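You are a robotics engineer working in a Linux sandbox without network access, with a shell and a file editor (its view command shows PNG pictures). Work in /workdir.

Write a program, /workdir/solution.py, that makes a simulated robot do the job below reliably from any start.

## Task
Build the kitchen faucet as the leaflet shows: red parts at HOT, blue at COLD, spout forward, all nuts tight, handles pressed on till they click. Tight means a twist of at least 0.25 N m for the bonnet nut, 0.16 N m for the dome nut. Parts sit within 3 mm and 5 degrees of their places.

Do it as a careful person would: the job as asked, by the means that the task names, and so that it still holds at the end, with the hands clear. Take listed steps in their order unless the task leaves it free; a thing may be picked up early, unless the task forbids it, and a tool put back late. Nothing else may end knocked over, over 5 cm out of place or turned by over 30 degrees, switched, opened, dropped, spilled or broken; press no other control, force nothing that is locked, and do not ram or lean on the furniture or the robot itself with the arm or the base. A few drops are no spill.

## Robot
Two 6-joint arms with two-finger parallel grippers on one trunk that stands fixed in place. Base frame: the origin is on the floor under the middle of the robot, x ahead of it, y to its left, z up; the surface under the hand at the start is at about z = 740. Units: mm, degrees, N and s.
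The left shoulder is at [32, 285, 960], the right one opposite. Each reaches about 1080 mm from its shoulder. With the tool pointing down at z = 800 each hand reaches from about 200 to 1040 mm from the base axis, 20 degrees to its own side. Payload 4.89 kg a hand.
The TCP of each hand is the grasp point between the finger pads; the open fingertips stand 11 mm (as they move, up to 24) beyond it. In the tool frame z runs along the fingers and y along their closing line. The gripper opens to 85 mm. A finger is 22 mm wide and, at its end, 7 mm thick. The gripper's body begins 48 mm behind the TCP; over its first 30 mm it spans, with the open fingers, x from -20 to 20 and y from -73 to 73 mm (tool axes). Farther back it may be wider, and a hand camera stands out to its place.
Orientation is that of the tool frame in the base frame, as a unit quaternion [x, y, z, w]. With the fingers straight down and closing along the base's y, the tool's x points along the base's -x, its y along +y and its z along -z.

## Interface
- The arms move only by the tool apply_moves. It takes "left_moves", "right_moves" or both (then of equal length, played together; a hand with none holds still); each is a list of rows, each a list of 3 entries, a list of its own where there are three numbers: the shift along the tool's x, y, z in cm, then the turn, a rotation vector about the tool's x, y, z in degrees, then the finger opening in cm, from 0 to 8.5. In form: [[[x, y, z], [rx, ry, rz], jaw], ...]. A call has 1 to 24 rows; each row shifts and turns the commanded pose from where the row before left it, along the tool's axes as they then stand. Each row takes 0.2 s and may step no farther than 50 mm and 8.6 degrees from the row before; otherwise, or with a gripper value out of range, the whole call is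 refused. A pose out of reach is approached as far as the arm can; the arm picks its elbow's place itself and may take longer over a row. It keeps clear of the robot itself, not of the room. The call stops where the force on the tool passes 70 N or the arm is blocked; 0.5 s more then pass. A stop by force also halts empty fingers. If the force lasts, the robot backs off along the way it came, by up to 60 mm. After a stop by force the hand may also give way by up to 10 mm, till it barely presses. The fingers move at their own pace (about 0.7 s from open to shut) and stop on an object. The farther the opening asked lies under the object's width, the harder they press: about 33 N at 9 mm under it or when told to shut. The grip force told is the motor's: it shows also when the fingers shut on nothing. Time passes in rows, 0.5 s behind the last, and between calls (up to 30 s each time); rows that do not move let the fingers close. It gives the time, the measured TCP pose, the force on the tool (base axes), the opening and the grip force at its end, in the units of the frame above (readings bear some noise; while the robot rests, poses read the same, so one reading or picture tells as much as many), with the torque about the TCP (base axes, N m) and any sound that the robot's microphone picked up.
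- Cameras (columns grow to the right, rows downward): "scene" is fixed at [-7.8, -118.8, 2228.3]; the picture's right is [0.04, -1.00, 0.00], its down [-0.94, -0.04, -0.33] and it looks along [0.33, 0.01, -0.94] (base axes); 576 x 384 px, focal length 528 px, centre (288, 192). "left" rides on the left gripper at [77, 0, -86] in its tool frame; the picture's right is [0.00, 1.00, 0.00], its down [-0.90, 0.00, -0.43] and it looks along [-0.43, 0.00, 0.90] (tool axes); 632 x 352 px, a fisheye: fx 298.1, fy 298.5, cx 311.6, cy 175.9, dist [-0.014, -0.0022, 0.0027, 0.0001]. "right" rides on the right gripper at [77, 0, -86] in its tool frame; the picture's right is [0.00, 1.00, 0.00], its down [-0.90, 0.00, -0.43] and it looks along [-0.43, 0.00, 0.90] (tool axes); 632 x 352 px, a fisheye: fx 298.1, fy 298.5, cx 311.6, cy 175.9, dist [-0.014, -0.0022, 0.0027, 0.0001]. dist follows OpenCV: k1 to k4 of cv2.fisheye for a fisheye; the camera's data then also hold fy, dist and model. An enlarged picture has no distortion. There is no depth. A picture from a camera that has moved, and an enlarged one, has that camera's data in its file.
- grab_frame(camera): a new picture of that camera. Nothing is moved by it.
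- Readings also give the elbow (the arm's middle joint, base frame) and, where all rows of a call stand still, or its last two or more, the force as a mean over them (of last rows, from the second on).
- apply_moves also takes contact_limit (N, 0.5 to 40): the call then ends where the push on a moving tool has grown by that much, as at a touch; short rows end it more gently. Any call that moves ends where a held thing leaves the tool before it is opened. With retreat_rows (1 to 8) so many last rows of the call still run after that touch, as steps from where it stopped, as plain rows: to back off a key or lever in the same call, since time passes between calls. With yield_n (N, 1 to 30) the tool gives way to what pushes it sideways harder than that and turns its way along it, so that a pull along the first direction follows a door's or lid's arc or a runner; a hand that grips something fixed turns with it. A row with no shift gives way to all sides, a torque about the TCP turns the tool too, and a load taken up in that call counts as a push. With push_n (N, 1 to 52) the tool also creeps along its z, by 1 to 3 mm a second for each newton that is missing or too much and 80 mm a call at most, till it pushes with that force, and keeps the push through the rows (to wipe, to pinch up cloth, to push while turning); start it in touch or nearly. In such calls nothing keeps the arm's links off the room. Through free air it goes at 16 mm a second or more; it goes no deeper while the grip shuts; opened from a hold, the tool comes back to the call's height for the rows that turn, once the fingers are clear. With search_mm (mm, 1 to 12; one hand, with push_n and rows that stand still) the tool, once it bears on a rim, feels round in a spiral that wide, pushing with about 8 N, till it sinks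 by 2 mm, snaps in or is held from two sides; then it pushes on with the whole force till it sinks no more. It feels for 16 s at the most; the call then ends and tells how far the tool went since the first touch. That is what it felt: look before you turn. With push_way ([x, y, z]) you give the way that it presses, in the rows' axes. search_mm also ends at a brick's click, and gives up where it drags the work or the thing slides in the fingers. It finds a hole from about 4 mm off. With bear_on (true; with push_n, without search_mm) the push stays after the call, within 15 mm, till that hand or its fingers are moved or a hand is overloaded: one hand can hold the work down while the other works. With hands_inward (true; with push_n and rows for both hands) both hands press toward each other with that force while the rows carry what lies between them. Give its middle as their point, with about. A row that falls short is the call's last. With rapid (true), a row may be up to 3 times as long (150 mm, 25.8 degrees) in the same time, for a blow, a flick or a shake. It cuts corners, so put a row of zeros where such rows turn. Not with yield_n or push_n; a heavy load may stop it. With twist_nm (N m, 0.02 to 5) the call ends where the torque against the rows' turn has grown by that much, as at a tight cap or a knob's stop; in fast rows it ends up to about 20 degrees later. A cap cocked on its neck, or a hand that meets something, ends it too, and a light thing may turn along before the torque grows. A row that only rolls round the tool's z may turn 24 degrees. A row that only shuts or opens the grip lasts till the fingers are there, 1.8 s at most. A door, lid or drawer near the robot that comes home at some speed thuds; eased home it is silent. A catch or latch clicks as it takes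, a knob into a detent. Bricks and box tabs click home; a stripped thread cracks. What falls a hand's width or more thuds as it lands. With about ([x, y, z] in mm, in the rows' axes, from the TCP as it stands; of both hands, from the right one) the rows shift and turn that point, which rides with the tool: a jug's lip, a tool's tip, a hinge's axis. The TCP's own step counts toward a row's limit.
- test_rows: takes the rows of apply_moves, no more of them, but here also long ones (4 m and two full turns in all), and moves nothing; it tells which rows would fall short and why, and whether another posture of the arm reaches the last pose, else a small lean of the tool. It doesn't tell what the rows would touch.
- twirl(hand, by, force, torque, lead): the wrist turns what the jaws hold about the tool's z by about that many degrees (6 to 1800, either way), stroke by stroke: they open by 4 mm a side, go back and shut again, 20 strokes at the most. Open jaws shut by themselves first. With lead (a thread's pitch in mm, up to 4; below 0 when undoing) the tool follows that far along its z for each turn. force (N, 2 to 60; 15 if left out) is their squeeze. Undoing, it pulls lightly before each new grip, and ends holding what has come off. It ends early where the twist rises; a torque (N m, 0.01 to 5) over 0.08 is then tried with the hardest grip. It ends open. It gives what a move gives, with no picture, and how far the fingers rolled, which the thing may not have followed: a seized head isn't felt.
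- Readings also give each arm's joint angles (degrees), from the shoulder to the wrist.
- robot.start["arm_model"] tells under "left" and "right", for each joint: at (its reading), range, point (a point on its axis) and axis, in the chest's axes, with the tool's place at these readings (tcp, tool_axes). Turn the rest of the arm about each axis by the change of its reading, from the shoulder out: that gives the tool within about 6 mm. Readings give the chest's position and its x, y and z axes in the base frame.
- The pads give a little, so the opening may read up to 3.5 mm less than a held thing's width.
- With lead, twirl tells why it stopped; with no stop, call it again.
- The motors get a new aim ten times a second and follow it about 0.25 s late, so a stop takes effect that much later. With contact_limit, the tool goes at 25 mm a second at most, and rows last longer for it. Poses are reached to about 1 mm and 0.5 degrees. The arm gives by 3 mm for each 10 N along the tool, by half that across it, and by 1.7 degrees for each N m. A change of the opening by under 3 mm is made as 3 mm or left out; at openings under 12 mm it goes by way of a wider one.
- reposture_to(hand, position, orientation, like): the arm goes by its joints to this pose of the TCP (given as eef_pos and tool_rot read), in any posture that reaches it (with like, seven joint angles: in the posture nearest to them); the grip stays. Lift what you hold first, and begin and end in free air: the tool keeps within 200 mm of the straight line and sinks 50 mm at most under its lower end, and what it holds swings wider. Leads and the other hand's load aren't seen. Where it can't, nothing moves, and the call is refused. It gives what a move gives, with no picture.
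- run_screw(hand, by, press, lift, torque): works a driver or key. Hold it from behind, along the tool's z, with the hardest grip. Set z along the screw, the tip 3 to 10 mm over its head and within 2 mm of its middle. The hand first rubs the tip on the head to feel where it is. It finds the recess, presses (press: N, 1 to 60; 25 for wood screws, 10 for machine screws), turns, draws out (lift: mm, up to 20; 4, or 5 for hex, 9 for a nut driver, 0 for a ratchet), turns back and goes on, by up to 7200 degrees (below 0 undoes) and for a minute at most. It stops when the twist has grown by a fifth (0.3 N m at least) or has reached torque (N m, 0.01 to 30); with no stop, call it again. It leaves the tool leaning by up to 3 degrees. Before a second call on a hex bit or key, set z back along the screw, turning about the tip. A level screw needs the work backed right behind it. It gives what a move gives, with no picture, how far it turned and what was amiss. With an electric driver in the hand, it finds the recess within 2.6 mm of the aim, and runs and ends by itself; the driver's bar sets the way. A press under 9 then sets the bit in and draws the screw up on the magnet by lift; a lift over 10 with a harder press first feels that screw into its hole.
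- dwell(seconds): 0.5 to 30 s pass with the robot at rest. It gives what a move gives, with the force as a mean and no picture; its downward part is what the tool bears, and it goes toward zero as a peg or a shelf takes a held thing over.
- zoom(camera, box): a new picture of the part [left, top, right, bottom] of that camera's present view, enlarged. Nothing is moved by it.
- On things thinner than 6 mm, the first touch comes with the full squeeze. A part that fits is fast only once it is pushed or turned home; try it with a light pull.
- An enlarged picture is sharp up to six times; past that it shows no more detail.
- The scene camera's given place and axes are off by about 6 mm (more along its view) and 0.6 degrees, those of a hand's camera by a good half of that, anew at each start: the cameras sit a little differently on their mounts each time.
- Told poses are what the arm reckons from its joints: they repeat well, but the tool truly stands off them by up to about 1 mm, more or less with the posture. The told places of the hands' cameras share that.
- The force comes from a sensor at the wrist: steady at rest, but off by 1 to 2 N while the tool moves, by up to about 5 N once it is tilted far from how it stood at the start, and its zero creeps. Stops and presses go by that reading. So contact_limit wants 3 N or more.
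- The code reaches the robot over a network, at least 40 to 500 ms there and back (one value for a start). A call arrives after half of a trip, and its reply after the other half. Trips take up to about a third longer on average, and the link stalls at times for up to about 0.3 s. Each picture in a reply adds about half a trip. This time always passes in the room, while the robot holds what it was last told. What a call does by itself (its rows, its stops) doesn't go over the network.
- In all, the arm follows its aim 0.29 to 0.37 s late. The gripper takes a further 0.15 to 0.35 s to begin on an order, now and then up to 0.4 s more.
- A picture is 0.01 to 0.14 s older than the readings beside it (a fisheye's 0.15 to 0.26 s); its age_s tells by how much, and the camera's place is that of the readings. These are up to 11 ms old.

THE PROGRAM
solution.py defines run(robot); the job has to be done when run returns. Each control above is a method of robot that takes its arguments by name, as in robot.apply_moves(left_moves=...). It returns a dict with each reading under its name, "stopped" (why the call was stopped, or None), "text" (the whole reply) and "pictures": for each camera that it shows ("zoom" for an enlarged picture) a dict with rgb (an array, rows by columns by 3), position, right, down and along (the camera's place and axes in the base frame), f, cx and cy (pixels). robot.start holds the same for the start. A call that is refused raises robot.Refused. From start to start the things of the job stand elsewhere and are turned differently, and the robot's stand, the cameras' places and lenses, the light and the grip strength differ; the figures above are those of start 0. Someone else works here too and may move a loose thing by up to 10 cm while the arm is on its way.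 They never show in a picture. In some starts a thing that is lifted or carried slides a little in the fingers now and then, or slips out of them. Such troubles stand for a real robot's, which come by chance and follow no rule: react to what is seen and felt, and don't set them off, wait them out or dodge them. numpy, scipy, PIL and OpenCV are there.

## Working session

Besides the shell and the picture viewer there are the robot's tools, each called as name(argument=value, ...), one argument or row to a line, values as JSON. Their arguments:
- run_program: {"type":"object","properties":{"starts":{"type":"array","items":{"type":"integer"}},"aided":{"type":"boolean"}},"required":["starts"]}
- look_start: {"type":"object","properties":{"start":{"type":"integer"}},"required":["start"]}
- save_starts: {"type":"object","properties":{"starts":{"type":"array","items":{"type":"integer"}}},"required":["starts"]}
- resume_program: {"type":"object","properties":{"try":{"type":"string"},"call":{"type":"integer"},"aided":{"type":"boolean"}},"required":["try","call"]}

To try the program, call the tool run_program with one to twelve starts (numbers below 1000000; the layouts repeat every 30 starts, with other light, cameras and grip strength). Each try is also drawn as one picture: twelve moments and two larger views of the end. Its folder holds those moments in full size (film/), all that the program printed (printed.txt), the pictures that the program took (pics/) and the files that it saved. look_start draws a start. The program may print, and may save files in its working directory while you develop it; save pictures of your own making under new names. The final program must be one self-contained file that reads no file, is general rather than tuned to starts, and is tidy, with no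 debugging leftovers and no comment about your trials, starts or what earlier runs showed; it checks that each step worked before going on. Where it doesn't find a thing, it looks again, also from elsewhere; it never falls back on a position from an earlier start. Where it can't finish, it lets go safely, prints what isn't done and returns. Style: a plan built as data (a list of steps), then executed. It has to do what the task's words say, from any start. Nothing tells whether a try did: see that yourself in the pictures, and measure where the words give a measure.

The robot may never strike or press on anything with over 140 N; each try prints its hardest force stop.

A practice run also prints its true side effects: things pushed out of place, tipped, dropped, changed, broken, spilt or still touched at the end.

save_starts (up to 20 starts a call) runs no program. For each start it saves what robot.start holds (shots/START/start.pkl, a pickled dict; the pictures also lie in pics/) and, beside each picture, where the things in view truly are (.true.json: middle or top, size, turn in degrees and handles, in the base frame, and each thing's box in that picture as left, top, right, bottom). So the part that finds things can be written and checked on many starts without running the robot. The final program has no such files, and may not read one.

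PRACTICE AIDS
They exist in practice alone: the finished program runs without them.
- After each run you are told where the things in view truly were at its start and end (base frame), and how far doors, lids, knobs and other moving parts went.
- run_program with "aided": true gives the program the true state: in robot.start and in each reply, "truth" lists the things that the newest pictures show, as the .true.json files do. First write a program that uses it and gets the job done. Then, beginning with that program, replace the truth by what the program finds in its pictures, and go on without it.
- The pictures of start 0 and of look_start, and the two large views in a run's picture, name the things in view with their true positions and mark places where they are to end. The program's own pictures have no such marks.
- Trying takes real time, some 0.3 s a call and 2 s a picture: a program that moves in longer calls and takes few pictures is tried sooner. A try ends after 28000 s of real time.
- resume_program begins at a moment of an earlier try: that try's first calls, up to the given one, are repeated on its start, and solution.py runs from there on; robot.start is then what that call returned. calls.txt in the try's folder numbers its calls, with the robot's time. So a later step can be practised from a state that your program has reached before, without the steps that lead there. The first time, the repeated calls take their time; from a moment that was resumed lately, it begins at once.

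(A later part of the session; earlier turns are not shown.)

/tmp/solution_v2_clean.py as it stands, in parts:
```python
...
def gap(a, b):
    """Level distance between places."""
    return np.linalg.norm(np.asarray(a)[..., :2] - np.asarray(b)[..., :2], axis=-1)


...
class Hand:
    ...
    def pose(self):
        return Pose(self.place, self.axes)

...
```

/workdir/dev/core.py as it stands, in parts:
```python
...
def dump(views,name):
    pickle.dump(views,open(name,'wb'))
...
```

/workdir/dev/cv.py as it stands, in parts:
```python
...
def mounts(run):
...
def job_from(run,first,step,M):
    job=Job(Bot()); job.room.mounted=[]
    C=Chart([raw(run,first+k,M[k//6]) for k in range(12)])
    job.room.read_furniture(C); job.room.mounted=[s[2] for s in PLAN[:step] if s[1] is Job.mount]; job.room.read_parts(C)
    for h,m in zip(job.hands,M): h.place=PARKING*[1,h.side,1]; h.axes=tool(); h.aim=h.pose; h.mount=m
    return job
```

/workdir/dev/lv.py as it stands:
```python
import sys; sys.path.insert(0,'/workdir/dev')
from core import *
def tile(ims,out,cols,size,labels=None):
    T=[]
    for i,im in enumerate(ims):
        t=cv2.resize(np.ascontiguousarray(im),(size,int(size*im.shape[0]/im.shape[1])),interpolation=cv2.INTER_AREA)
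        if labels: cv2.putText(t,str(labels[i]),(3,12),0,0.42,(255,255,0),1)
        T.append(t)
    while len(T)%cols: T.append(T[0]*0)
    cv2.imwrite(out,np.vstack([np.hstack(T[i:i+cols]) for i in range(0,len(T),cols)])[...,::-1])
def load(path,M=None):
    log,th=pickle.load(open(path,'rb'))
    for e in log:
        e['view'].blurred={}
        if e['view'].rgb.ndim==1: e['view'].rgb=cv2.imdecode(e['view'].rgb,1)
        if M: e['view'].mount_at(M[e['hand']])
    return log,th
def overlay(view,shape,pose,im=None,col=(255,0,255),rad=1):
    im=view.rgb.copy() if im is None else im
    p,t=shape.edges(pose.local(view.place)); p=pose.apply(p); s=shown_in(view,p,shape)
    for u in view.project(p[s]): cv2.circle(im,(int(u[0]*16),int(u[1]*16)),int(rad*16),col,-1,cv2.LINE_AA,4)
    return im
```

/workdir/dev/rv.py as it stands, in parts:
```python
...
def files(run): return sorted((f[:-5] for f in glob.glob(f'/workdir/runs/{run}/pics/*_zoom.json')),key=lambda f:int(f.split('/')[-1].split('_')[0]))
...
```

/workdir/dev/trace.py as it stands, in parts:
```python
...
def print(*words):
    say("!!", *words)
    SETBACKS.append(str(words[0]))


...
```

```bash
cd /workdir; cat dev/mock.py; cat dev/t_ch.py; cat dev/src/20_shapes.py | sed -n 1,221p
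```

```text
"""a room and hands rebuilt from a traced run, for trying the planner offline"""
import sys; sys.path.insert(0,'/workdir/dev')
from rv import *
ORDER=[s[2] for s in PLAN if s[1] is Job.mount]
PARTS={p.name:p for p in TURNED_PARTS+(SWING_SPOUT,)}
class Bot:
    start=pickle.load(open('/workdir/shots/0/start.pkl','rb'))
    class Refused(Exception): pass
def job_at(run,step):
    S=states(run); st=S[step]; job=Job(Bot()); room=job.room
    room.furniture={k:Pose(*p) for k,p in st['furniture'].items()}; room.seats=dict(st['seats'])
    room.ground,room.inset=Terrain(S[4]['ground']),Terrain(S[4]['inset'])
    room.loose=[Thing(PARTS[n],Pose(p,a)) for n,p,a in st['loose'] if n]
    room.mounted=[s[2] for s in PLAN[:step] if s[1] is Job.mount]
    for h in job.hands: h.place=PARKING*[1,h.side,1]; h.axes=tool(); h.aim=h.pose
    return job
"""t_ch.py RUN CALL STEP: the chart of the survey that ended at a call"""
import sys; sys.path.insert(0,'/workdir/dev')
from mock import *
np.set_printoptions(precision=1,suppress=True,linewidth=200)
def survey_at(run,call):
    S=shots(run); ks=[k for k,s in enumerate(S) if s['call']<=call][-12:]
    return ks,Chart([view(run,k) for k in ks])
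if __name__=='__main__':
    run,call,step=sys.argv[1],int(sys.argv[2]),int(sys.argv[3])
    ks,C=survey_at(run,call); j=job_at(run,step); j.room.read_furniture(C); j.room.read_parts(C)
    print(ks,[(t.part and t.part.name,t.pose.place) for t in j.room.loose])
    grid=level_grid([600,0],500,898,2.5,TABLE+6)
    col=C.colours(grid)
    img=np.dstack([col[...,GREY],col[...,GREEN],col[...,BLACK]+0.5*col[...,WOOD]+col[...,BLUE]])
    img=(np.clip(img,0,1)*255).astype(np.uint8)
    ok=(j.room.inset.under(grid)>14).astype(np.uint8)
    img[cv2.morphologyEx(ok,cv2.MORPH_GRADIENT,np.ones((3,3)))>0]=255
    top=img[::-1,::-1]
    p=np.array([float(a) for a in sys.argv[4:7]])
    V=sorted(C.views,key=lambda v:gap(v.place,p))[:3]
    crops=[cv2.resize(cv2.getRectSubPix(v.rgb,(160,160),tuple(map(float,v.project(p)))),(240,240)) for v in V]
    Image.fromarray(np.vstack([top[:,:719],np.hstack(crops)[:,:719]])).save('/tmp/ch.png')


# ---------------------------------------------------------------- shapes and their fit to pictures

def directions(count):
    """Unit vectors spread evenly over the sphere, from the top down."""
    z, angles = np.linspace(1, -1, count), 2.39996 * np.arange(count)
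    return np.stack([np.sqrt(1 - z ** 2) * np.cos(angles), np.sqrt(1 - z ** 2) * np.sin(angles), z], -1)


class Shape:
    """A turned part.

    outline: its section as (radius, height), from the foot outward and up.
    circles: the sharp edges and colour borders that show in pictures.
    tube: points (x, y, z, radius) along a pipe that is joined to it; the core is the shape without it.
    blur: how far its edges may show off their places, as they do on a pipe that mirrors what is round it.
    """
    GRAIN = 0.1
    DEPTHS = np.concatenate([np.geomspace(0.4, 8, 10), np.arange(10.5, 60, 2.7)])

    def __init__(self, outline, circles, tube=(), spacing=2.0):
        self.outline = np.array(outline, float)
        self.circles, self.spacing = circles, spacing
        self.radius, self.height = self.outline.max(0)
        section = np.zeros((int(self.height / self.GRAIN) + 3, int(self.radius / self.GRAIN) + 3), np.uint8)
        cv2.fillPoly(section, [np.round(self.outline / self.GRAIN + [0, 1]).astype(np.int32)], 1)
        self.section = cv2.erode(section, np.ones((5, 5))) > 0
        self.tube = np.array(tube, float).reshape(-1, 4)
        self.core, self.blur = (Shape(outline, circles), 1.2) if tube else (self, 0.0)
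        self.skeleton = np.vstack([[0, 0, self.height / 2], subdivided(self.tube, 8.0)[:, :3]])
        self.middle = (self.skeleton.min(0) + self.skeleton.max(0)) / 2
        self.size = float(np.linalg.norm(self.surface(3.0) - self.middle, axis=-1).max())

    @functools.cache
    def surface(self, step):
        """Points all over the shape, about a step apart."""
        def turned(section):
            return circle_points(subdivided(np.array(section), step), int(2 * np.pi * np.max(section, 0)[0] / step))

        return np.vstack([turned([*self.outline, self.outline[0]])] + [
            a[:3] + turned([(a[3], 0), (b[3], np.linalg.norm((b - a)[:3]))]) @ swing(UP, (b - a)[:3]).T
            for a, b in zip(self.tube, self.tube[1:])])

    def contains(self, points):
        rows = np.clip(points[..., 2] / self.GRAIN + 1, 0, self.section.shape[0] - 1).astype(int)
        columns = np.hypot(points[..., 0], points[..., 1]) / self.GRAIN
        inside = self.section[rows, np.minimum(columns, self.section.shape[1] - 1).astype(int)]
        for a, b in zip(self.tube, self.tube[1:]):
            share = np.clip((points - a[:3]) @ (b - a)[:3] / np.sum((b - a)[:3] ** 2), 0, 1)[..., None]
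            nearest = a + share * (b - a)
            inside |= np.linalg.norm(points - nearest[..., :3], axis=-1) < nearest[..., 3] - 0.7
        return inside

    def hides(self, points, eye):
        sight = points[:, None] + unit(eye - points)[:, None] * self.DEPTHS[:, None]
        return self.contains(sight).any(1)

    def edges(self, eye):
        """Points and tangents of the edges that show from a place, all in the shape's axes."""
        points = [circle_points([(r, z)], max(16, int(2 * np.pi * r / self.spacing))) for r, z in self.circles]
        tangents = [unit(np.cross(UP, circle)) for circle in points]
        walls = [(np.array([0, 0, a[1], a[0]]), np.array([0, 0, b[1], b[0]]))
                 for a, b in zip(self.outline, self.outline[1:]) if b[1] - a[1] > 2.5 and a[0] == b[0]]
        for a, b in walls + list(zip(self.tube, self.tube[1:])):
            along = unit((b - a)[:3])
            count = max(1, int(np.linalg.norm((b - a)[:3]) / self.spacing))
            core = a + (b - a) * ((np.arange(count) + 0.5) / count)[:, None]
            toward = eye - core[0, :3]
            toward -= along * (toward @ along)
            sine = core[:, 3:] / max(np.linalg.norm(toward), 1e-6)
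            if sine.max() < 0.9:
                for way in (1, -1):
                    outward = sine * unit(toward) + way * np.sqrt(1 - sine ** 2) * np.cross(along, unit(toward))
                    points.append(core[:, :3] + core[:, 3:] * outward)
                    tangents.append(np.tile(along, (count, 1)))
        points, tangents = np.concatenate(points), np.concatenate(tangents)
        shown = ~self.hides(points, eye)
        return points[shown], tangents[shown]


def finger_boxes(opening):
    """The gripper as boxes (low corner, high corner) in the tool's axes."""
    tip, half = tip_length(opening), opening / 2
    right = [([-11.5, half, tip - 40], [11.5, half + 7.5, tip]),
             ([-11.5, half + 7, tip - 45], [11.5, half + 15.5, tip - 7]),
             ([-19.5, half + 4, -60], [19.5, min(half + 30, 73), tip - 36])]
    left = [([a[0], -b[1], a[2]], [b[0], -a[1], b[2]]) for a, b in right]
    return np.array(right + left + [([-38, -64, -110], [30, 64, -50])])


def shown_in(view, points, shape, margin=1.0):
    """Which points of a shape lie in the picture, and neither behind the gripper nor behind another thing."""
    pixels = view.project(points)
    shown = np.all((pixels > 3) & (pixels < np.array(view.rgb.shape[1::-1]) - 4), axis=-1)
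    eye = (view.place - view.tool_place) @ view.tool_axes
    rays = (points - view.place) @ view.tool_axes
    rays = np.where(np.abs(rays) < 1e-6, 1e-6, rays)
    for low, high in finger_boxes(view.opening):
        a, b = (low - margin - eye) / rays, (high + margin - eye) / rays
        enter, leave = np.minimum(a, b).max(-1), np.maximum(a, b).min(-1)
        shown &= ~((enter < leave) & (enter < 1) & (leave > 0))
    for screen in view.screens:
        if screen.shape.core is not shape.core:
            shown &= ~screen.shape.core.hides(screen.pose.local(points), screen.pose.local(view.place))
    return shown


def shown_edges(shape, pose, view):
    points, tangents = shape.edges(pose.local(view.place))
    points, tangents = pose.apply(points), tangents @ pose.axes.T
    shown = shown_in(view, points, shape)
    return points[shown], tangents[shown]


def edge_strength(change, grain):
    change = np.maximum(change - 1.5 * grain, 0)
    return change / (change + 0.3)


def edge_profiles(shape, pose, views, offsets):
    """Edge strength across every shown edge point, and how each point moves with a twist of the pose."""
    strengths, slopes = [], []
    step = offsets[1] - offsets[0]
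    for view in views:
        points, tangents = shown_edges(shape, pose, view)
        if not len(points):
            continue
        across = unit(np.cross(tangents, points - view.place))
        pixel = np.linalg.norm(pose.place - view.place) / view.focal
        image, grain = view.smoothed(0.8 * step / pixel)
        lines = points[:, None] + across[:, None] * offsets[:, None]
        colours = sum(sample(image, view.project(lines + shift * pixel * tangents[:, None]))
                      for shift in (-5.0, -2.5, 0.0, 2.5, 5.0)) / 5
        change = np.linalg.norm(np.gradient(colours, axis=1), axis=-1)
        strengths.append(edge_strength(change * max(1.0, pixel / step), grain * max(1.0, step / pixel)))
        slopes.append(np.hstack([across, np.cross(points - pose.place, across)]))
    if not strengths:
        return np.zeros((1, len(offsets))), np.zeros((1, 6))
    return np.concatenate(strengths), np.concatenate(slopes)


@functools.lru_cache(4)
def edge_maps(view, shrink):
    """Edge strength in eight directions over a shrunk picture; smooth shading counts for nothing."""
    image, grain = view.smoothed(0.8 * shrink)
    down, right = np.gradient(cv2.resize(image, None, fx=1 / shrink, fy=1 / shrink), axis=(0, 1))
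    changes = np.array([np.linalg.norm(right * np.cos(angle) + down * np.sin(angle), axis=-1)
                        for angle in np.float32(np.arange(8) * np.pi / 8)])
    strengths = edge_strength(changes - 0.5 * np.roll(changes, 4, 0), grain * shrink)
    return np.pad(strengths - ndimage.grey_opening(strengths, size=(1, 7, 7)), [(0, 0), (1, 1), (1, 1)])


def slides(shape, pose, views, count, reach, rise=0.0, ground=None):
    """The best few distinct shifts of a pose: level within reach, up or down within rise, or resting on a ground."""
    step = max(0.4, (reach + rise) / 16) if reach < 25 else 1.6
    shifts = level_grid([0, 0], reach, reach, step, 0.0).reshape(-1, 3)
    shifts = np.vstack([shifts + UP * z for z in np.linspace(-rise, rise, 2 * int(0.4 * rise / step) + 1)])
    if ground:
        points = pose.apply(shape.surface(4.0))
        points = points[::len(points) // 100 + 1]
        shifts[:, 2] = np.max(ground.under(points + shifts[:, None]) - points[:, 2], 1)
    scores, total = np.zeros(len(shifts)), 0
    for view in views:
        points, tangents = (every[::len(every) // 150 + 1] for every in shown_edges(shape, pose, view))
        shrink = max(1, round(step * view.focal / np.linalg.norm(pose.place - view.place)))
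        maps = edge_maps(view, shrink)
        ways = np.round(heading(view.project(points + tangents) - view.project(points)) / 22.5 + 4).astype(int) % 8
        pixels = (view.project(points + shifts[:, None]) + 0.5) / shrink + 1
        pixels = np.clip(pixels, 0, np.array(maps.shape[:0:-1]) - 1).astype(int)
        scores += maps[ways, pixels[..., 1], pixels[..., 0]].sum(1)
        total += len(points)
    found = []
    for _ in range(count):
        best = shifts[scores.argmax()]
        found.append(Pose(pose.place + best, pose.axes, float(scores.max()) / max(total, 1)))
        scores[np.linalg.norm(shifts - best, axis=1) < 2.5 * step] = 0
    return found


LEVEL = np.eye(6)[:2]
SHIFT = np.eye(6)[:3]
FREE = np.eye(6)


def refine(shape, pose, views, freedom=LEVEL, windows=(1.2, 0.8, 0.5, 0.35)):
    """Draws a pose onto the nearest edges, moving it only by the twists in freedom.

    Its match is the share of the edge points that are met beyond chance, with all directions counting alike.
    """
    damping = np.diag(np.abs(freedom) @ [0.02, 0.02, 0.02, 20, 20, 20])
    pixel = min(np.linalg.norm(pose.place - view.place) / view.focal for view in views)
    for window in windows:
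        window = max(window, 1.2 * pixel, shape.blur)
        offsets = np.linspace(-3 * window, 3 * window, 31)
        strengths, slopes = edge_profiles(shape, pose, views, offsets)
        peaks = strengths - ndimage.grey_opening(strengths, size=(1, 21))
        peaks *= strengths >= ndimage.maximum_filter1d(strengths, 3, axis=1)
        peaks[:, [0, -1]] = 0
        ways = np.round(heading(slopes) / 30).astype(int) % 6
        slopes, twist, rows = slopes @ freedom.T, np.zeros(len(freedom)), np.arange(len(peaks))
        for _ in range(8):
            pulls = peaks * np.exp(-0.5 * ((offsets - (slopes @ twist)[:, None]) / window) ** 2)
            best = pulls.argmax(1)
            before, on, after = (strengths[rows, np.clip(best + k, 0, 30)] for k in (-1, 0, 1))
            fraction = 0.5 * (after - before) / np.maximum(2 * on - before - after, 1e-6)
            targets = offsets[best] + np.clip(fraction, -0.5, 0.5) * (offsets[1] - offsets[0])
            errors = targets - slopes @ twist
            weights = pulls[rows, best] / (1 + (2 * errors / window) ** 2)
            twist = np.linalg.solve(slopes.T * weights @ slopes + damping, slopes.T * weights @ targets)
        pose = pose.moved(twist @ freedom)
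    met = (peaks[rows, best] > 0.2) & (np.abs(errors) < window)
    weights = 1 / np.maximum(np.bincount(ways)[ways], 4)
    pose.match = float(max(met @ weights / max(weights.sum(), 5.5) - 0.3 * shape.blur, 0) / (1 - 0.4 * shape.blur))
    return pose


def seek(shape, pose, views, reach, rise=0.0, freedom=LEVEL, windows=(1.2, 0.8, 0.5, 0.35)):
    """The best fit of a shape within reach of a pose."""
    guesses = slides(shape, pose, views, 3, reach, rise)
    return best_of(refine(shape, guess, views, freedom, windows) for guess in guesses)
```

```bash
cd /workdir; cat dev/src/25_parts.py dev/src/28_chart.py; sed -n 1,100p dev/src/45_grips.py
```

```text
# ---------------------------------------------------------------- the parts

WASHER = Shape([(3.9, 0), (9.7, 0), (9.7, 5.9), (3.9, 5.9)], [(3.9, 0), (9.7, 0), (9.7, 5.9), (3.9, 5.9)], spacing=1.2)
CARTRIDGE = Shape(
    [(0, 0), (8.5, 0), (10, 1.5), (10, 14), (13.5, 14), (13.5, 17), (7, 17), (7, 31), (6, 32), (4, 32), (4, 43.5),
     (2.8, 45), (0, 45)],
    [(10, 1.5), (13.5, 14), (13.5, 17), (7, 17), (7, 31), (6, 32), (2.8, 45)], spacing=1.5)
BONNET = Shape([(16.6, 0), (19.5, 0), (19.5, 14), (18.5, 15), (8, 15), (8, 13.5), (15.1, 13.5), (15.1, 1.5)],
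               [(19.5, 0), (19.5, 14), (18.5, 15), (8, 15), (8, 13.5), (16.6, 0), (15.1, 1.5)])
COVER = Shape(
    [(22.3, 0), (24.7, 0), (24.7, 31.5), (20.6, 35.5), (7.8, 35.5), (7.8, 31.6), (9, 30.4), (20.8, 30.4), (20.8, 1.5)],
    [(22.3, 0), (24.7, 0), (24.7, 31.5), (20.6, 35.5), (7.8, 35.5), (9, 30.4), (20.8, 1.5)])
HANDLE = Shape([(6.1, 0), (12, 0), (12, 6), (22.5, 6), (22.5, 22), (18, 26), (0, 26), (0, 13), (4.6, 13), (4.6, 1.5)],
               [(22.5, 6), (22.5, 11), (22.5, 17), (22.5, 22), (12, 26), (6.1, 0), (4.6, 1.5), (12, 0), (12, 6)])
RING = Shape([(11.7, 0), (18, 0), (18, 4), (11.7, 4)], [(11.7, 0), (18, 0), (18, 4), (11.7, 4)])
DOME = Shape([(11.2, 0), (18, 0), (18, 16), (14, 20.5), (8, 22.3), (0, 23), (0, 12), (9.7, 12), (9.7, 1.5)],
             [(18, 0), (18, 16), (11.2, 0), (9.7, 1.5)])
SPOUT = Shape([(12.4, 0), (18.3, 0), (19, 0.7), (19, 29.3), (18.3, 30), (12.4, 30), (11.7, 29.3), (11.7, 0.7)],
              [(11.7, 0.7), (19, 0.7), (19, 29.3), (12.4, 30)],
              tube=[(19, 0, 15.2, 8.2), (45, 0, 16, 8.2), (142.5, 0, 63.2, 8.2), (158, 0, 62.6, 8.2),
                    (163, 0, 60.3, 8.2), (165, 0, 55, 8.2), (165, 0, 43, 8.2), (165, 0, 42.9, 12), (165, 0, 29.5, 12)])
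VALVE = Shape([(0, 0), (14.8, 0), (14.8, 22.4), (13.5, 24), (11.8, 24), (10.6, 22.6), (10.6, 4), (0, 4)],
              [(14.8, 22.4), (13.5, 24), (11.8, 24), (10.6, 22.6)], spacing=1.5)
POST = Shape([(0, 0), (11, 0), (11, 36.5), (9.4, 37), (9.4, 46), (8, 48), (0, 48)], [(9.4, 46), (8, 48)], spacing=1.2)


# ---------------------------------------------------------------- the chart of the table

GREEN, GREY, WOOD, BRASS, RED, BLUE, BLACK, SEEN, WHITE = range(9)


def chroma(rgb):
    """Redness, blueness and lightness on a logarithmic scale."""
    red, green, blue = np.moveaxis(np.log(rgb + np.float32(6)), -1, 0)
    return np.stack([red - green, blue - green, green], -1)


def tints(rgb):
    """For each paint, which pixels of a close view may show it."""
    red, blue, light = np.moveaxis(chroma(rgb), -1, 0)
    grey = (red < 0.4) & (np.abs(blue) < 0.35)
    return {BRASS: (blue < -0.3) & (red < 0.7), RED: red > 0.35, BLUE: blue > 0.22, GREY: grey,
            BLACK: grey & (light < 4.3), WHITE: grey & (light > 4.6) & (red > -0.17)}


def colour_classes(view):
    """How far each pixel belongs to each colour, in 255ths, judged against the green table round it."""
    seen = unhidden(view)
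    values = chroma(cv2.GaussianBlur(view.rgb, (0, 0), 0.6))
    table = np.median(values[(values[..., 0] < -0.07) & (values[..., 2] > 3.8) & (seen > 0)], axis=0)
    values = values - table
    red, blue, light = np.moveaxis(values, -1, 0)
    for _ in range(2):
        bare = (seen * (red + blue < 0.08) * (np.abs(red - blue) < 0.25) * (light > -1.0)).astype(np.float32)
        nearby = cv2.stackBlur(np.dstack([bare[..., None] * values, bare]), (121, 121))
        red, blue, light = np.moveaxis(values - nearby[..., :3] / (nearby[..., 3:] + 0.02), -1, 0)
    plain = ramp(red - blue, 0.5, 0.36) * ramp(blue, 0.35, 0.25)
    classes = [
        ramp(red + blue, 0.11, 0.06) * plain,
        ramp(red + blue, 0.06, 0.11) * plain * ramp(light, -1.0, -0.7),
        ramp(red - blue, 0.36, 0.5) * ramp(red, 0.9, 0.7) * ramp(blue, -0.7, -0.5),
        ramp(blue, -0.5, -0.8) * ramp(red, 1.1, 0.8),
        ramp(red, 0.65, 0.9),
        ramp(blue, 0.25, 0.45),
        ramp(red + blue, 0.02, 0.1) * plain * ramp(light, -0.55, -0.9),
        np.ones_like(light)]
    return np.stack([(255 * share).astype(np.uint8) * seen for share in classes], -1)


def unhidden(view):
    """A mask of the pixels that the gripper leaves free."""
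    mask = np.ones(view.rgb.shape[:2], np.uint8)
    for low, high in finger_boxes(view.opening):
        corners = np.array(list(itertools.product(*zip(np.maximum(low - 3, [-99, -99, -70]), high + 3))))
        pixels = view.project(view.tool_place + corners @ view.tool_axes.T)
        cv2.fillConvexPoly(mask, cv2.convexHull(np.clip(pixels, -9000, 9000).astype(np.int32)), 0)
    return mask


def band(inner, outer):
    return lambda x, y: (np.hypot(x, y) >= inner) & (np.hypot(x, y) <= outer)


def patch(middle_x, middle_y, half_x, half_y):
    return lambda x, y: (np.abs(x - middle_x) <= half_x) & (np.abs(y - middle_y) <= half_y)


def frame(half_x, half_y, width):
    outer, inner = patch(0, 0, half_x + width, half_y + width), patch(0, 0, half_x, half_y)
    return lambda x, y: outer(x, y) & ~inner(x, y)


class Chart:
    """The colours of several views, laid onto level planes and fused."""

    def __init__(self, views):
        self.views = views
        self.classes = [colour_classes(view) for view in views]

    def colours(self, points):
        """Colour classes at points (rows, columns, 3); views from straight above count most."""
        total = np.zeros(points.shape[:2] + (SEEN + 1,), np.float32)
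        for view, classes in zip(self.views, self.classes):
            pixels = view.project(points).astype(np.float32)
            weight = np.exp(-np.linalg.norm((points - view.place)[..., :2], axis=-1) / 45).astype(np.float32)
            for first in (0, 4):
                total[..., first:first + 4] += weight[..., None] * cv2.remap(
                    classes[..., first:first + 4], pixels[..., 0], pixels[..., 1], cv2.INTER_LINEAR)
        return total / np.maximum(total[..., SEEN:], 2e-3)

    def search(self, pattern, z, yaws, extent, allowed):
        """The pose of a flat pattern at the height z, first roughly anywhere and then finely."""
        middle, half, step, spin = at([600, 0], z), (500, 720), 6.0, 6.0
        for _ in range(2):
            grid = level_grid(middle, *half, step, z)
            colours = self.colours(grid)
            barred, best = ~allowed(grid), None
            for yaw in np.arange(yaws[0], yaws[1] + 0.1, spin):
                scores = correlate(colours, pattern, step, extent, yaw) - barred
                if best is None or scores.max() > best.match:
                    best = Pose(grid.reshape(-1, 3)[scores.argmax()], turn(UP * yaw), float(scores.max()))
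            yaw = heading(best.axes[:, 0])
            middle, half, step, spin, yaws = best.place, (extent + 14,) * 2, 2.0, 1.0, (yaw - 5, yaw + 5)
        return best


def correlate(colours, pattern, step, extent, yaw=0.0):
    """Scores a pattern, a list of (region, {colour: weight}), at every point of a grid."""
    half = step * np.ceil(extent / step)
    x, y, _ = np.moveaxis(level_grid([0, 0], half, half, step, 0.0, -yaw), -1, 0)
    kernels = {}
    for region, weights in pattern:
        inside = region(x, y).astype(np.float32)
        for colour, weight in weights.items():
            kernels[colour] = kernels.get(colour, 0) + inside * (weight / max(float(inside.sum()), 1.0))
    return sum(cv2.filter2D(colours[..., colour], -1, kernel, borderType=cv2.BORDER_CONSTANT)
               for colour, kernel in kernels.items())


# ---------------------------------------------------------------- ways to grip and to lie

SHORTFALLS = {0: 0, 5: 1, 10: 2, 15: 3, 20: 5, 30: 8, 90: 15, 100: 18, 180: 30}
SPOUT_ROLLS = {0: 0, 5: 1, 10: 2, 15: 4, 20: 6, 25: 8, 90: 18, 115: 21, 140: 23, 180: 30}


def tube_point(x):
    return np.array([x, 0.0, np.interp(x, SPOUT.tube[:3, 0], SPOUT.tube[:3, 2])])


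def gripping_at(point, axes, width, across=0.0, depth=0.0):
    """The tool pose that has a point between the pads, a depth behind the fingertips."""
    return Pose(point - axes @ [across, 0.0, tip_length(width) - depth], axes)


def straight_grip(part):
    """The tool's pose in a part's axes in which it is mounted."""
    if part is SWING_SPOUT:
        return gripping_at(tube_point(60), tool(), part.width, depth=8.0)
    return gripping_at(UP * part.bite, tool(), part.width)


@functools.cache
def spout_stance(roll):
    """The vertical in the spout's axes when it rests on both its ends, rolled by an angle."""
    ups = turn(np.outer(np.arange(-20, 20, 0.25), [0, 1, 0])) @ turn([-roll, 0, 0]) @ UP
    return ups[((SPOUT.surface(3.0) - SPOUT.middle) @ ups.T).min(0).argmax()]


def stances(part, held):
    """Tool axes in which a load may be set down, each with a cost that grows as the load falls short of upright."""
    axes = DOWNWARD @ held.axes
    if part is SWING_SPOUT:
        swings = [(cost, swing(axes @ spout_stance(np.copysign(roll, axes[2, 1])), UP))
                  for roll, cost in SPOUT_ROLLS.items()]
    else:
        axis = axes[:, 2] * (-1 if part.reversible and axes[2, 2] < 0 else 1)
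        swings = [(cost, swing(axis, UP, short)) for short, cost in SHORTFALLS.items()]
    for cost, rotation in swings:
        slant = angle_between(rotation[:, 2], UP)
        if slant < 61:
            yield cost + 4 * ramp(slant, 50, 60), rotation @ DOWNWARD


def spout_grips():
    """Grips on the spout's tube in which the hand's camera sees the hub; those are best that can stand it up."""
    width = SWING_SPOUT.width
    for x, roll, spin, lean, depth in itertools.product((32, 60, 70, 85, 100, 115), [*range(-170, 181, 10), -65, 65],
                                                        (0, 180), (0, -15, 15, -30, 30), (8, 5, 3)):
        axes = turn(unit(tube_point(x + 1) - tube_point(x)) * roll) @ tool(spin, lean)
        grip = gripping_at(tube_point(x), axes, width, depth=depth)
        sights = grip.local(SPOUT.core.middle) + [[0, 0, 0], [0, 0, 40]] - CAMERA_PLACE
        if angle_between(sights, CAMERA_AXES[:, 2]).max() < 27:
            gripper = grip.apply(gripper_points(width + 1.0, width + 9.0))
            if not SPOUT.core.contains(gripper).any():
                standing = next((cost for cost, axes in stances(SWING_SPOUT, grip.inverse)
                                 if lying(SPOUT, axes @ grip.axes.T, np.zeros(3)).apply(gripper)[:, 2].min() > 1), 24)
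                yield standing + abs(x - 60) / 12 + abs(roll) / 8 + abs(lean) / 10 + (8 - depth) / 3, grip, width


def wall_grips(part):
    """Grips on a turned part's walls that are clear of the rest of it; the straighter and fuller ones are best."""
    depth = np.mean(part.walls[0][1:]) - part.bite
    for (width, low, high), lean, across, higher in itertools.product(
            part.walls, range(-170, 181, 10), (0, -4, 4, -8, 8), (0, 0.7, 1.5, 3, 5, 8)):
        wall = np.linspace(low, high, 25)[:, None] * UP
        grip = gripping_at(wall[12], tool(0, lean), width, across, depth - higher)
        x, _, z = grip.local(wall).T
        held = np.mean((np.abs(x) < 10) & (z < tip_length(width)))
        if (held > min(3.4 / (high - low), 0.6)
                and not part.shape.contains(grip.apply(gripper_points(width + 1.0))).any()):
            shallow = higher / 4 + 3 * (1 - held) + 3 * (held * (high - low) < 3.2)
            yield abs(lean) / 8 + abs(across) / 8 + shallow + 12 * (width != part.width), grip, width


@functools.cache
def grips(part):
    """Ways to hold a part well: a cost, the tool's pose in the part's axes and the width between the fingers."""
    if part is SWING_SPOUT:
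        return list(spout_grips())
    found = list(wall_grips(part))
    least = min(cost for cost, _, _ in found)
    return [(cost - least, Pose(np.zeros(3), turn(UP * spin)).carrying(grip), width)
            for cost, grip, width in found for spin in range(0, 360, 15)]


def is_straight(part, grip):
    """Whether a part that is gripped so can be mounted."""
    if part is SWING_SPOUT:
        return grip.axes[0, 0] < 0 and grip.place[0] < 78 and angle_between(grip.axis, -UP) < 17
    return angle_between(grip.axis, -UP) < 11


def lying(shape, axes, spot):
    """The pose in which a shape with these axes rests on a spot."""
    return Pose(spot - at(axes @ shape.middle, (shape.surface(3.0) @ axes[2]).min()), axes)
```

```bash
cd /workdir; cat > dev/t_324.py <<'EOF'
import sys; sys.path.insert(0,'/workdir/dev')
from cv import *
run=sys.argv[1]
F=files(run); print(len(F), F[0], F[-1])
M=mounts(run); print(M)
job=job_from(run,0,4,M)
print([(t.part and t.part.name,t.pose.place,round(t.pose.match,2)) for t in job.room.loose])
pickle.dump(M,open('/tmp/M324.pkl','wb'))
p=np.array([328,-95,758.])
# pictures that look at the place
for k in range(len(F)):
    d=json.load(open(F[k]+'.json'))
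    pos=np.array(d['position']); al=np.array(d['along']); t=(755-pos[2])/al[2]; hit=pos+t*al
    if gap(hit,p)<70 and d['f']>500: print(k,F[k][-12:],pos,hit,round(d['f']))
EOF
sed -n 1,30p dev/rv.py; python3 dev/t_324.py 042_start324
```

```text
"""views of a traced run"""
import sys, json; sys.path.insert(0,'/workdir/dev')
from lv import *
from PIL import Image
import functools, glob
@functools.cache
def shots(run): return pickle.load(open(f'/workdir/runs/{run}/shots.pkl','rb'))
def states(run):
    out=[]
    with open(f'/workdir/runs/{run}/states.pkl','rb') as f:
        while True:
            try: out.append(pickle.load(f))
            except EOFError: return out
@functools.cache
def files(run): return sorted((f[:-5] for f in glob.glob(f'/workdir/runs/{run}/pics/*_zoom.json')),key=lambda f:int(f.split('/')[-1].split('_')[0]))
def view(run,k):
    s=shots(run)[k]; p=files(run)[k]
    d=json.load(open(p+'.json')); d['rgb']=np.array(Image.open(p+'.png').convert('RGB'))
    v=View(d,s['opening'],s['mount']); v.info=s; v.tag=k
    return v
def sheet(items,out,cols=4,size=380):
    tile([view(r,k).rgb for r,k in items],out,cols,size,[f'{r[-2:]} v{k}' for r,k in items])
466 /workdir/runs/042_start324/pics/005_zoom /workdir/runs/042_start324/pics/1582_zoom
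[array([-1. ,  0.1,  1.9,  0.1,  0.3,  0.1]), array([ 1.4, -0.3, -1.5, -0.2,  0.2,  0.1])]
[('swing spout', array([ 510.6, -382.5,  766.8]), 0.71), ('hot handle', array([ 292., -266.,  740.]), 1.13), ('cold handle', array([306., 316., 740.]), 1.16), ('bonnet nut', array([472., 338., 740.]), 0.97), ('bonnet nut', array([344., -90., 740.]), 0.78), ('hot cartridge', array([ 554., -122.,  740.]), 1.14), ('cold cartridge', array([458., 522., 740.]), 0.81), ('slip ring', array([324., 140., 755.]), 1.0), ('slip ring', array([328.,  70., 755.]), 1.0), ('valve cover', array([ 440., -140.,  740.]), 1.0), ('valve cover', array([544., 354., 740.]), 1.0), ('dome nut', array([440., 462., 740.]), 0.99), ('seat washer', array([390., 268., 740.]), 0.99)]
```

```bash
cd /workdir; sed -n 100,191p dev/src/45_grips.py; cat dev/src/60_plan.py
```

```text
def judged(part, pose, views):
    """A pose whose match is lessened where the part's paint is not borne out."""
    shares = []
    for paint, circles in part.paint.items():
        points, hits = circle_points(circles, 24), []
        placed = pose.apply(points)
        for view in views:
            shown = ~part.shape.core.hides(points, pose.local(view.place)) & shown_in(view, placed, part.shape)
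            hits.extend(tints(sample(view.rgb, view.project(placed[None])))[paint][0, shown])
        if len(hits) > 8:
            shares.append(np.mean(hits))
    return Pose(pose.place, pose.axes, pose.match * float(ramp(min(shares, default=0.0), 0.3, 0.7)))


def rocked(pose, point, spins):
    """Poses that are turned from one about a point of its shape, by rotation vectors in its axes."""
    return [pose.carrying(Pose(point - axes @ point, axes)) for axes in turn(list(spins))]


def fit_pose(part, pose, views):
    """A part's pose in close views, from one that is roughly right."""
    shape = part.shape
    if part is SWING_SPOUT:
        return settled(fit_spout(pose, views))
    upright = judged(part, seek(shape, Pose(pose.place), views, 8, 4, SHIFT), views)
    free = judged(part, squared(shape, seek(shape, pose, views, 8, 4, FREE), views), views)
    return free if free.match > upright.match + 0.03 else upright


def fit_spout(guess, views):
    """The spout's pose, sought by rolling a guess about its pipe or, failing that, about the line through its ends."""
    pipe, chord = unit(tube_point(140) - tube_point(50)), unit(SPOUT.tube[-3, :3] - SPOUT.core.middle)
    poses = []
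    for rolls in ((pipe, (15, 30, 50, 80)), (chord, (30, 60, 80, 100, 130, 165))):
        pose = guess
        for axis, angles in (rolls, ([0, 1, 0], (6, 12)), (UP, (6, 12)), (pipe, (4, 8, 14))):
            guesses = rocked(pose, tube_point(90), np.outer([0, *angles, *np.negative(angles)], axis))
            pose = best_of(seek(SPOUT, each, views, 10, 10, FREE, (4, 3, 2, 1.2, 1.2)) for each in guesses)
        poses.append(pose)
        if pose.match > 0.8:
            break
    return best_of(poses)


def settled(pose):
    """The spout's pose, with each end that is near the table's level, or under it, just on the table."""
    points, along = pose.apply(SPOUT.surface(3.0)), SPOUT.surface(3.0)[:, 0]
    ends = [end[end[:, 2].argmin()] for end in (points[along < 20], points[along > 150])]
    hub, outlet = (at(end, TABLE) if end[2] < TABLE + 4 else end for end in ends)
    rotation = swing(ends[1] - ends[0], outlet - hub)
    return Pose(hub + rotation @ (pose.place - ends[0]), rotation @ pose.axes, pose.match)


def squared(shape, pose, views):
    """A turned part's pose, made upright if it nearly is."""
    return refine(shape, Pose(pose.place), views, SHIFT) if pose.tilt < 3 else pose


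def search_poses(part, spot, views, ground, reach):
    """The likeliest poses of a turned part that lies or leans in any way within reach of a spot."""
    def fit(guess):
        pose = seek(shape, guess, views, 4, 6, FREE, (2, 1.5, 1.2, 0.8, 0.5, 0.35))
        if part.reversible and pose.tilt > 90:
            pose = pose.carrying(Pose(UP * shape.height, DOWNWARD, pose.match))
        return judged(part, squared(shape, pose, views), views)

    shape, spot = part.shape, at(spot, ground.under(level_grid(spot, 12, 12, 2.0, TABLE)).max())
    guesses = [judged(part, slides(shape, lying(shape, swing(UP, axis), spot), views, 1, reach, 0, ground)[0], views)
               for axis in directions(130) if axis[2] > -0.1 or not part.reversible]
    poses = [fit(guess) for guess in sorted(guesses, key=lambda guess: -guess.match)[:10]]
    for pose in rocked(best_of(poses), shape.middle, [(0, 0, 0), (180, 0, 0)]):
        poses += map(fit, rocked(pose, shape.middle, itertools.product((0, -7, 7), (0, -7, 7), [0])))
    return poses


def fit_fixture(fixture, views):
    return best_of(seek(fixture.shape, fixture.pose, views, reach, windows=(0.8, 0.5, 0.35)) for reach in (2, 8))


def fit_swing(pose, views):
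    """The pose of the spout on its post, however it is swung."""
    guess = best_of(slides(SPOUT, Pose(pose.place, turn(UP * yaw) @ pose.axes), views, 1, 1.6)[0]
                    for yaw in np.arange(-66, 67, 0.75))
    return refine(SPOUT, guess, views, FREE, (2, 1.2, 0.8, 0.5))


def holds_washer(valve, views):
    """Whether a valve's bore is dark, and its rim bright all round."""
    circles = valve.apply(circle_points([(r, VALVE.height) for r in (4, 6, 8, 12.6)], 24).reshape(4, -1, 3))
    reds = [sample(view.rgb, view.project(circles))[..., 0] for view in views]
    return all(np.median(red[:3]) < 0.35 * np.percentile(red[3], 15) for red in reds)


# ---------------------------------------------------------------- the plan

BONNET_TORQUE, DOME_TORQUE = 0.38, 0.26
ATTEMPTS = 9
TROUBLES = (Setback, ValueError, cv2.error)  # the last two come from a fit that finds nothing in its pictures

VALVES = ("HOT", "COLD")
WASHERS = [Fitting(SEAT_WASHER, seat, 812.9, 794.0) for seat in VALVES]
CARTRIDGES = [Fitting(part, seat, 800.0, 800.0) for part, seat in zip((HOT_CARTRIDGE, COLD_CARTRIDGE), VALVES)]
BONNETS = [Fitting(BONNET_NUT, seat, 810.0, 804.7) for seat in VALVES]
COVERS = [Fitting(VALVE_COVER, seat, 790.0, 790.0) for seat in VALVES]
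HANDLES = [Fitting(part, seat, 833.4, 832.0) for part, seat in zip((HOT_HANDLE, COLD_HANDLE), VALVES)]
LOWER_RING = Fitting(SLIP_RING, "POST", 791.0, 790.0)
SPOUT_ON_POST = Fitting(SWING_SPOUT, "POST", 794.0, 794.0)
UPPER_RING = Fitting(SLIP_RING, "POST", 825.5, 824.4)
DOME_ON_POST = Fitting(DOME_NUT, "POST", 833.3, 828.5)


def named(fitting):
    return f"the {fitting.part.name} at {fitting.seat}"


def mounting(fitting):
    return f"mount {named(fitting)}", Job.mount, fitting


PLAN = [
    ("look over the table", Job.survey),
    ("calibrate the left camera", Job.calibrate, 0),
    ("calibrate the right camera", Job.calibrate, 1),
    ("chart the table", Job.read_overview),
    *map(mounting, WASHERS + CARTRIDGES),
    *[step for nut in BONNETS for step in (mounting(nut), (f"tighten {named(nut)}", Job.tighten, nut, BONNET_TORQUE))],
    *map(mounting, COVERS),
    *[step for handle in HANDLES for step in (mounting(handle), (f"press {named(handle)}", Job.press, handle))],
    mounting(LOWER_RING),
    ("clear the way for the spout", Job.clear_way, SPOUT_ON_POST),
    *map(mounting, (SPOUT_ON_POST, UPPER_RING, DOME_ON_POST)),
    (f"tighten {named(DOME_ON_POST)}", Job.tighten, DOME_ON_POST, DOME_TORQUE),
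    ("aim the spout forward", Job.aim, SPOUT_ON_POST),
    ("try that the dome nut has stayed tight", Job.tighten, DOME_ON_POST, DOME_TORQUE),
    ("see that the spout has stayed forward", Job.aim, SPOUT_ON_POST),
]


def carry_out(job, title, action, *arguments):
    """Tries a step; after a setback it frees the hands, looks over the table and tries again."""
    for count in range(ATTEMPTS):
        job.retrying = count > 0
        try:
            if job.retrying:
                job.free_hands()
                job.survey()
            action(job, *arguments)
            return True
        except (*TROUBLES, job.robot.Refused) as trouble:
            print(f"{title}: {trouble}")
    return False


def run(robot):
    job = Job(robot)
    left_over = list(itertools.dropwhile(lambda step: carry_out(job, *step), PLAN))
    with contextlib.suppress(*TROUBLES, robot.Refused):
        job.free_hands()
    print("Not done: " + "; ".join(step[0] for step in left_over) if left_over else "The faucet is built.")
```

```bash
cd /workdir; cat > dev/t_324b.py <<'EOF'
import sys; sys.path.insert(0,'/workdir/dev')
from cv import *
run='042_start324'
F=files(run); M=pickle.load(open('/tmp/M324.pkl','rb'))
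p=np.array([328,-95,758.])
row=[]
for k in range(30,200):
    d=json.load(open(F[k]+'.json'))
    pos=np.array(d['position']); al=np.array(d['along']); t=(755-pos[2])/al[2]; hit=pos+t*al
    if d['f']>400: row.append(f"{k}:{hit[0]:.0f},{hit[1]:.0f}/{d['f']:.0f}")
print(' '.join(row))
print(json.load(open(F[40]+'.json')))
EOF
python3 dev/t_324b.py; cat dev/src/10_hand.py | sed -n 1,75p
```

```text
30:452,292/1575 31:401,203/1572 32:379,271/1764 33:361,276/1323 34:582,183/1300 35:539,207/1324 36:538,208/1315 37:602,219/1582 38:564,146/1577 51:518,115/700 52:620,176/704 53:623,75/706 54:522,17/707 55:481,-63/696 56:599,-63/704 69:372,23/1588 70:372,117/1591 71:313,68/1755 84:600,-33/1589 85:600,49/1591 86:602,50/1000 87:602,-33/993 100:519,117/703 101:620,176/706 102:624,76/699 103:521,17/704 104:483,-64/703 105:600,-63/706 118:392,51/1588 119:344,132/1588 120:345,132/851 121:392,51/851 122:392,51/1152 123:345,133/1143 136:597,-33/1588 137:597,50/1586 138:597,50/995 139:598,-33/993 152:519,116/703 153:621,175/703 154:623,75/709 155:520,18/704 156:481,-64/701 157:599,-63/705 170:374,23/1589 171:375,117/1591 172:321,69/1760 185:569,-55/1586 186:610,17/1591 187:610,17/993 188:569,-55/995
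{'position': [426.0, 403.1, 1166.4], 'right': [-0.0, 1.0, -0.001], 'down': [0.9024, 0.0005, 0.431], 'along': [0.431, -0.0009, -0.9024], 'f': 342.9, 'cx': 313.7, 'cy': 315.6, 'age_s': 0.175}


# ---------------------------------------------------------------- pictures

CAMERA_PLACE = np.array([76.7, 0.0, -86.1])
CAMERA_AXES = turn([0.0, -25.5, 0.0]) @ np.array([[0.0, -1.0, 0.0], [1.0, 0.0, 0.0], [0.0, 0.0, 1.0]])


def sample(image, pixels):
    pixels = pixels.astype(np.float32)
    return cv2.remap(image, pixels[..., 0], pixels[..., 1], cv2.INTER_LINEAR, borderMode=cv2.BORDER_REPLICATE)


class View:
    """An enlarged picture of a hand camera, with the hand's pose and opening.

    screens: things that are known to stand in the picture and hide what lies behind them.
    """

    def __init__(self, picture, opening, mount):
        self.rgb = np.asarray(picture["rgb"])
        self.focal = picture["f"]
        self.middle = np.array([picture["cx"], picture["cy"]]) - 0.5
        u, _, v = np.linalg.svd(np.array([picture[key] for key in ("right", "down", "along")]).T)
        self.tool_axes = u @ v @ CAMERA_AXES.T
        self.tool_place = np.array(picture["position"]) - self.tool_axes @ CAMERA_PLACE
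        self.opening, self.screens = opening, []
        self.mount_at(mount)

    def smoothed(self, sigma):
        """The picture's square root, which evens out light and shade, blurred by about sigma; and the grain left."""
        return self.blurred(round(2 * np.log2(max(sigma, 0.9))))

    @functools.lru_cache(12)
    def blurred(self, level):
        image = cv2.GaussianBlur(np.sqrt(self.rgb + np.float32(10)), (0, 0), 2 ** (level / 2))
        return image, float(np.median(np.linalg.norm(np.gradient(image[::5], axis=1), axis=-1)))

    def mount_at(self, mount):
        """Places the camera on the tool, given its shift and turn from the drawing."""
        self.place = self.tool_place + self.tool_axes @ (CAMERA_PLACE + mount[:3])
        self.axes = self.tool_axes @ turn(mount[3:]) @ CAMERA_AXES

    def project(self, points):
        local = (points - self.place) @ self.axes
        return self.middle + self.focal * local[..., :2] / np.maximum(local[..., 2:], 1e-3)

    def on_level(self, pixels, z):
        """Where the rays through the pixels meet the height z."""
        flat = (np.asarray(pixels, float) - self.middle) / self.focal
        rays = np.concatenate([flat, np.ones_like(flat[..., :1])], -1) @ self.axes.T
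        return self.place + rays * (z - self.place[2]) / rays[..., 2:]


# ---------------------------------------------------------------- hands

def tip_length(opening):
    """How far the fingertips stand beyond the TCP."""
    return float(np.interp(opening, [10, 20, 30, 40, 50, 60, 70, 85],
                           [24.6, 24.4, 23.8, 22.8, 21.2, 19.2, 16.5, 11.1]))


class Hand:
    """One arm with its gripper and camera.

    aim: the pose that it was last told, about which the joints' steps scatter the tool.
    held: the pose of its load in the tool's axes; span: the load's width between the fingers.
    """

    def __init__(self, robot, name):
        self.robot, self.name = robot, name
        self.side = 1.0 if name == "left" else -1.0
        self.lens = robot.start["pictures"][name]
        self.base = np.add(robot.start["chest position"], robot.start["arm_model"][name]["point"][0])
        self.mount = np.zeros(6)
```

```bash
cd /workdir; grep -n 'sure' -A2 dev/src/00_head.py; ls -d runs/*start{24,54,84} 2>/dev/null; for r in $(ls -d runs/*start{24,54,84} 2>/dev/null); do echo == $r; grep -n 'inspect\|!!' $r/log.txt | head -24 | cut -c1-150; done 2>/dev/null | tail -60
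```

```text
3:The hand cameras chart the table by colour. Each part is then measured closely by fitting its shape to
4-the edges in two pictures, gripped, lowered onto its seat by feel, and looked at again. PLAN, at the end
5-of the file, lists the steps; one that meets a setback is tried again after a new look over the table.
--
125:    def sure(self):
126-        return self.match > 0.55
127-
runs/032_start24
runs/034_start54
runs/035_start84
== runs/032_start24
== runs/034_start54
11:[197s c96]   inspect [389.8 269.6 740. ] tilt 0.0 m 0.95 true [389.0, 269.0, 743.0] tilt 0 
25:[318s c164]   inspect [532.6 210.7 793.5] tilt 0.0 m 0.00 true [532.0, 210.0, 797.0] tilt 0 (cpu 15)
27:[340s c170]   inspect [529.1 101.  785.7] tilt 0.0 m 0.00 true [532.0, 210.0, 797.0] tilt 0 (cpu 13)
29:[360s c176]   inspect [546.    8.2 796.6] tilt 0.0 m 0.00 true [532.0, 210.0, 797.0] tilt 0 (cpu 14)
32:[450s c219]   inspect [321.9  65.1 752.9] tilt 0.0 m 0.00 true [328.0, -95.0, 758.0] tilt 0 
34:[462s c225]   inspect [321.8  65.6 753.1] tilt 0.0 m 0.00 true [328.0, -95.0, 758.0] tilt 0 
36:[477s c231]   inspect [326.3  70.3 756.1] tilt 0.0 m 0.00 true [328.0, -95.0, 758.0] tilt 0 
38:[491s c237]   inspect [335.9 -91.1 750.7] tilt 80.4 m 0.28 true [328.0, -95.0, 758.0] tilt 0 
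40:[504s c243]   inspect [346.8 -91.1 741.4] tilt 0.0 m 0.10 true [328.0, -95.0, 758.0] tilt 0 
42:[518s c249]   inspect [328.5 -94.8 755. ] tilt 0.0 m 0.97 true [328.0, -95.0, 758.0] tilt 0 
55:[571s c279]   inspect [ 556.4 -121.2  739.4] tilt 0.0 m 0.83 true [556.0, -121.0, 763.0] tilt 0 (cpu 8)
68:[636s c311]   inspect [457.1 523.9 739.2] tilt 0.0 m 0.88 true [456.0, 523.0, 763.0] tilt 0 
81:[689s c342]   inspect [471.1 338.4 739.5] tilt 0.0 m 0.84 true [470.0, 338.0, 747.0] tilt 0 (cpu 9)
86:[713s c350] !! mount the bonnet nut at HOT: the bonnet nut slipped out of the left hand
91:[810s c407]   inspect [526.  210.7 825.2] tilt 98.5 m 0.11 true [471.0, 340.0, 747.0] tilt 0 (cpu 11)
94:[829s c413]   inspect [472.4 340.2 739.5] tilt 0.0 m 0.84 true [471.0, 340.0, 747.0] tilt 0 (cpu 10)
115:[1006s c462]   inspect [344.6 -89.3 739.6] tilt 0.0 m 0.82 true [344.0, -90.0, 747.0] tilt 0 (cpu 11)
135:[1168s c510]   inspect [544.7 354.1 739.9] tilt 0.0 m 0.93 true [544.0, 354.0, 758.0] tilt 0 
148:[1225s c541]   inspect [ 438.5 -139.4  739.9] tilt 0.0 m 0.99 true [438.0, -139.0, 758.0] tilt 0 
161:[1278s c571]   inspect [ 290.8 -266.4  739.5] tilt 0.0 m 0.85 true [291.0, -267.0, 753.0] tilt 0 (cpu 13)
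181:[1379s c623]   inspect [305.2 315.4 739.6] tilt 0.0 m 0.84 true [304.0, 315.0, 753.0] tilt 0 (cpu 12)
201:[1468s c672]   inspect [329.3  70.3 754.4] tilt 0.0 m 0.90 true [328.0, 70.0, 757.0] tilt 0 
216:[1526s c703]   inspect [ 509.8 -383.9  760.5] tilt 94.6 m 0.99 true [535.0, -300.0, 762.0] tilt 97 (cpu 11)
222:[1580s c720]   inspect [ 378.2 -439.5  756.2] tilt 90.7 m 0.97 true [466.0, -444.0, 755.0] tilt 90 (cpu 11)
== runs/035_start84
11:[160s c96]   inspect [388.8 268.  739.7] tilt 0.0 m 0.96 true [389.0, 269.0, 743.0] tilt 0 
25:[254s c164]   inspect [531.3 208.9 793.6] tilt 0.0 m 0.00 true [531.0, 210.0, 797.0] tilt 0 (cpu 15)
27:[274s c170]   inspect [530.2  99.7 783.9] tilt 0.0 m 0.00 true [531.0, 210.0, 797.0] tilt 0 (cpu 15)
29:[294s c176]   inspect [543.4   4.5 790.3] tilt 0.0 m 0.00 true [531.0, 210.0, 797.0] tilt 0 (cpu 15)
32:[369s c219]   inspect [323.6  69.1 759.3] tilt 77.8 m 0.11 true [328.0, -95.0, 758.0] tilt 0 
34:[379s c225]   inspect [334.7  63.9 752.6] tilt 0.0 m 0.00 true [328.0, -95.0, 758.0] tilt 0 (cpu 8)
36:[392s c231]   inspect [321.1  65.1 754.5] tilt 0.0 m 0.00 true [328.0, -95.0, 758.0] tilt 0 
38:[404s c237]   inspect [335.1 -91.6 750.5] tilt 79.4 m 0.33 true [328.0, -95.0, 758.0] tilt 0 
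40:[415s c243]   inspect [334.5 -92.2 749.8] tilt 75.1 m 0.27 true [328.0, -95.0, 758.0] tilt 0 (cpu 9)
42:[428s c249]   inspect [328.2 -95.6 754.7] tilt 0.0 m 0.97 true [328.0, -95.0, 758.0] tilt 0 
55:[470s c279]   inspect [ 556.  -121.7  739.2] tilt 0.0 m 0.81 true [556.0, -121.0, 763.0] tilt 0 (cpu 10)
68:[524s c311]   inspect [456.2 522.4 739.5] tilt 0.0 m 0.82 true [456.0, 523.0, 763.0] tilt 0 (cpu 9)
83:[578s c348]   inspect [469.8 337.  739.4] tilt 0.0 m 0.85 true [470.0, 338.0, 747.0] tilt 0 (cpu 10)
104:[743s c398]   inspect [343.7 -90.3 739.5] tilt 0.0 m 0.85 true [344.0, -90.0, 747.0] tilt 0 
124:[882s c447]   inspect [543.6 352.7 740. ] tilt 0.0 m 0.94 true [544.0, 354.0, 758.0] tilt 0 
138:[929s c480]   inspect [ 438.4 -139.9  739.7] tilt 0.0 m 0.99 true [438.0, -139.0, 758.0] tilt 0 
151:[974s c511]   inspect [ 290.7 -266.8  739.7] tilt 0.0 m 0.85 true [291.0, -267.0, 753.0] tilt 0 
171:[1044s c563]   inspect [304.1 313.7 738.9] tilt 0.0 m 0.85 true [304.0, 315.0, 753.0] tilt 0 
191:[1104s c613]   inspect [327.8  69.3 754.9] tilt 0.0 m 0.93 true [328.0, 70.0, 757.0] tilt 0 
196:[1118s c621] !! mount the slip ring at POST: the slip ring slipped out of the left hand
201:[1191s c677]   inspect [556.5 128.4 792.9] tilt 68.6 m 0.44 true [485.0, 103.0, 778.0] tilt 0 
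204:[1210s c684]   inspect [322.9 138.8 754.8] tilt 0.0 m 0.93 true [323.0, 140.0, 757.0] tilt 0 
218:[1254s c715]   inspect [ 509.7 -384.5  761.3] tilt 94.6 m 1.05 true [535.0, -300.0, 762.0] tilt 97 (cpu 10)
224:[1301s c732]   inspect [ 464.4 -568.6  758.8] tilt 85.5 m 0.97 true [528.0, -507.0, 755.0] tilt 90 (cpu 10)
```

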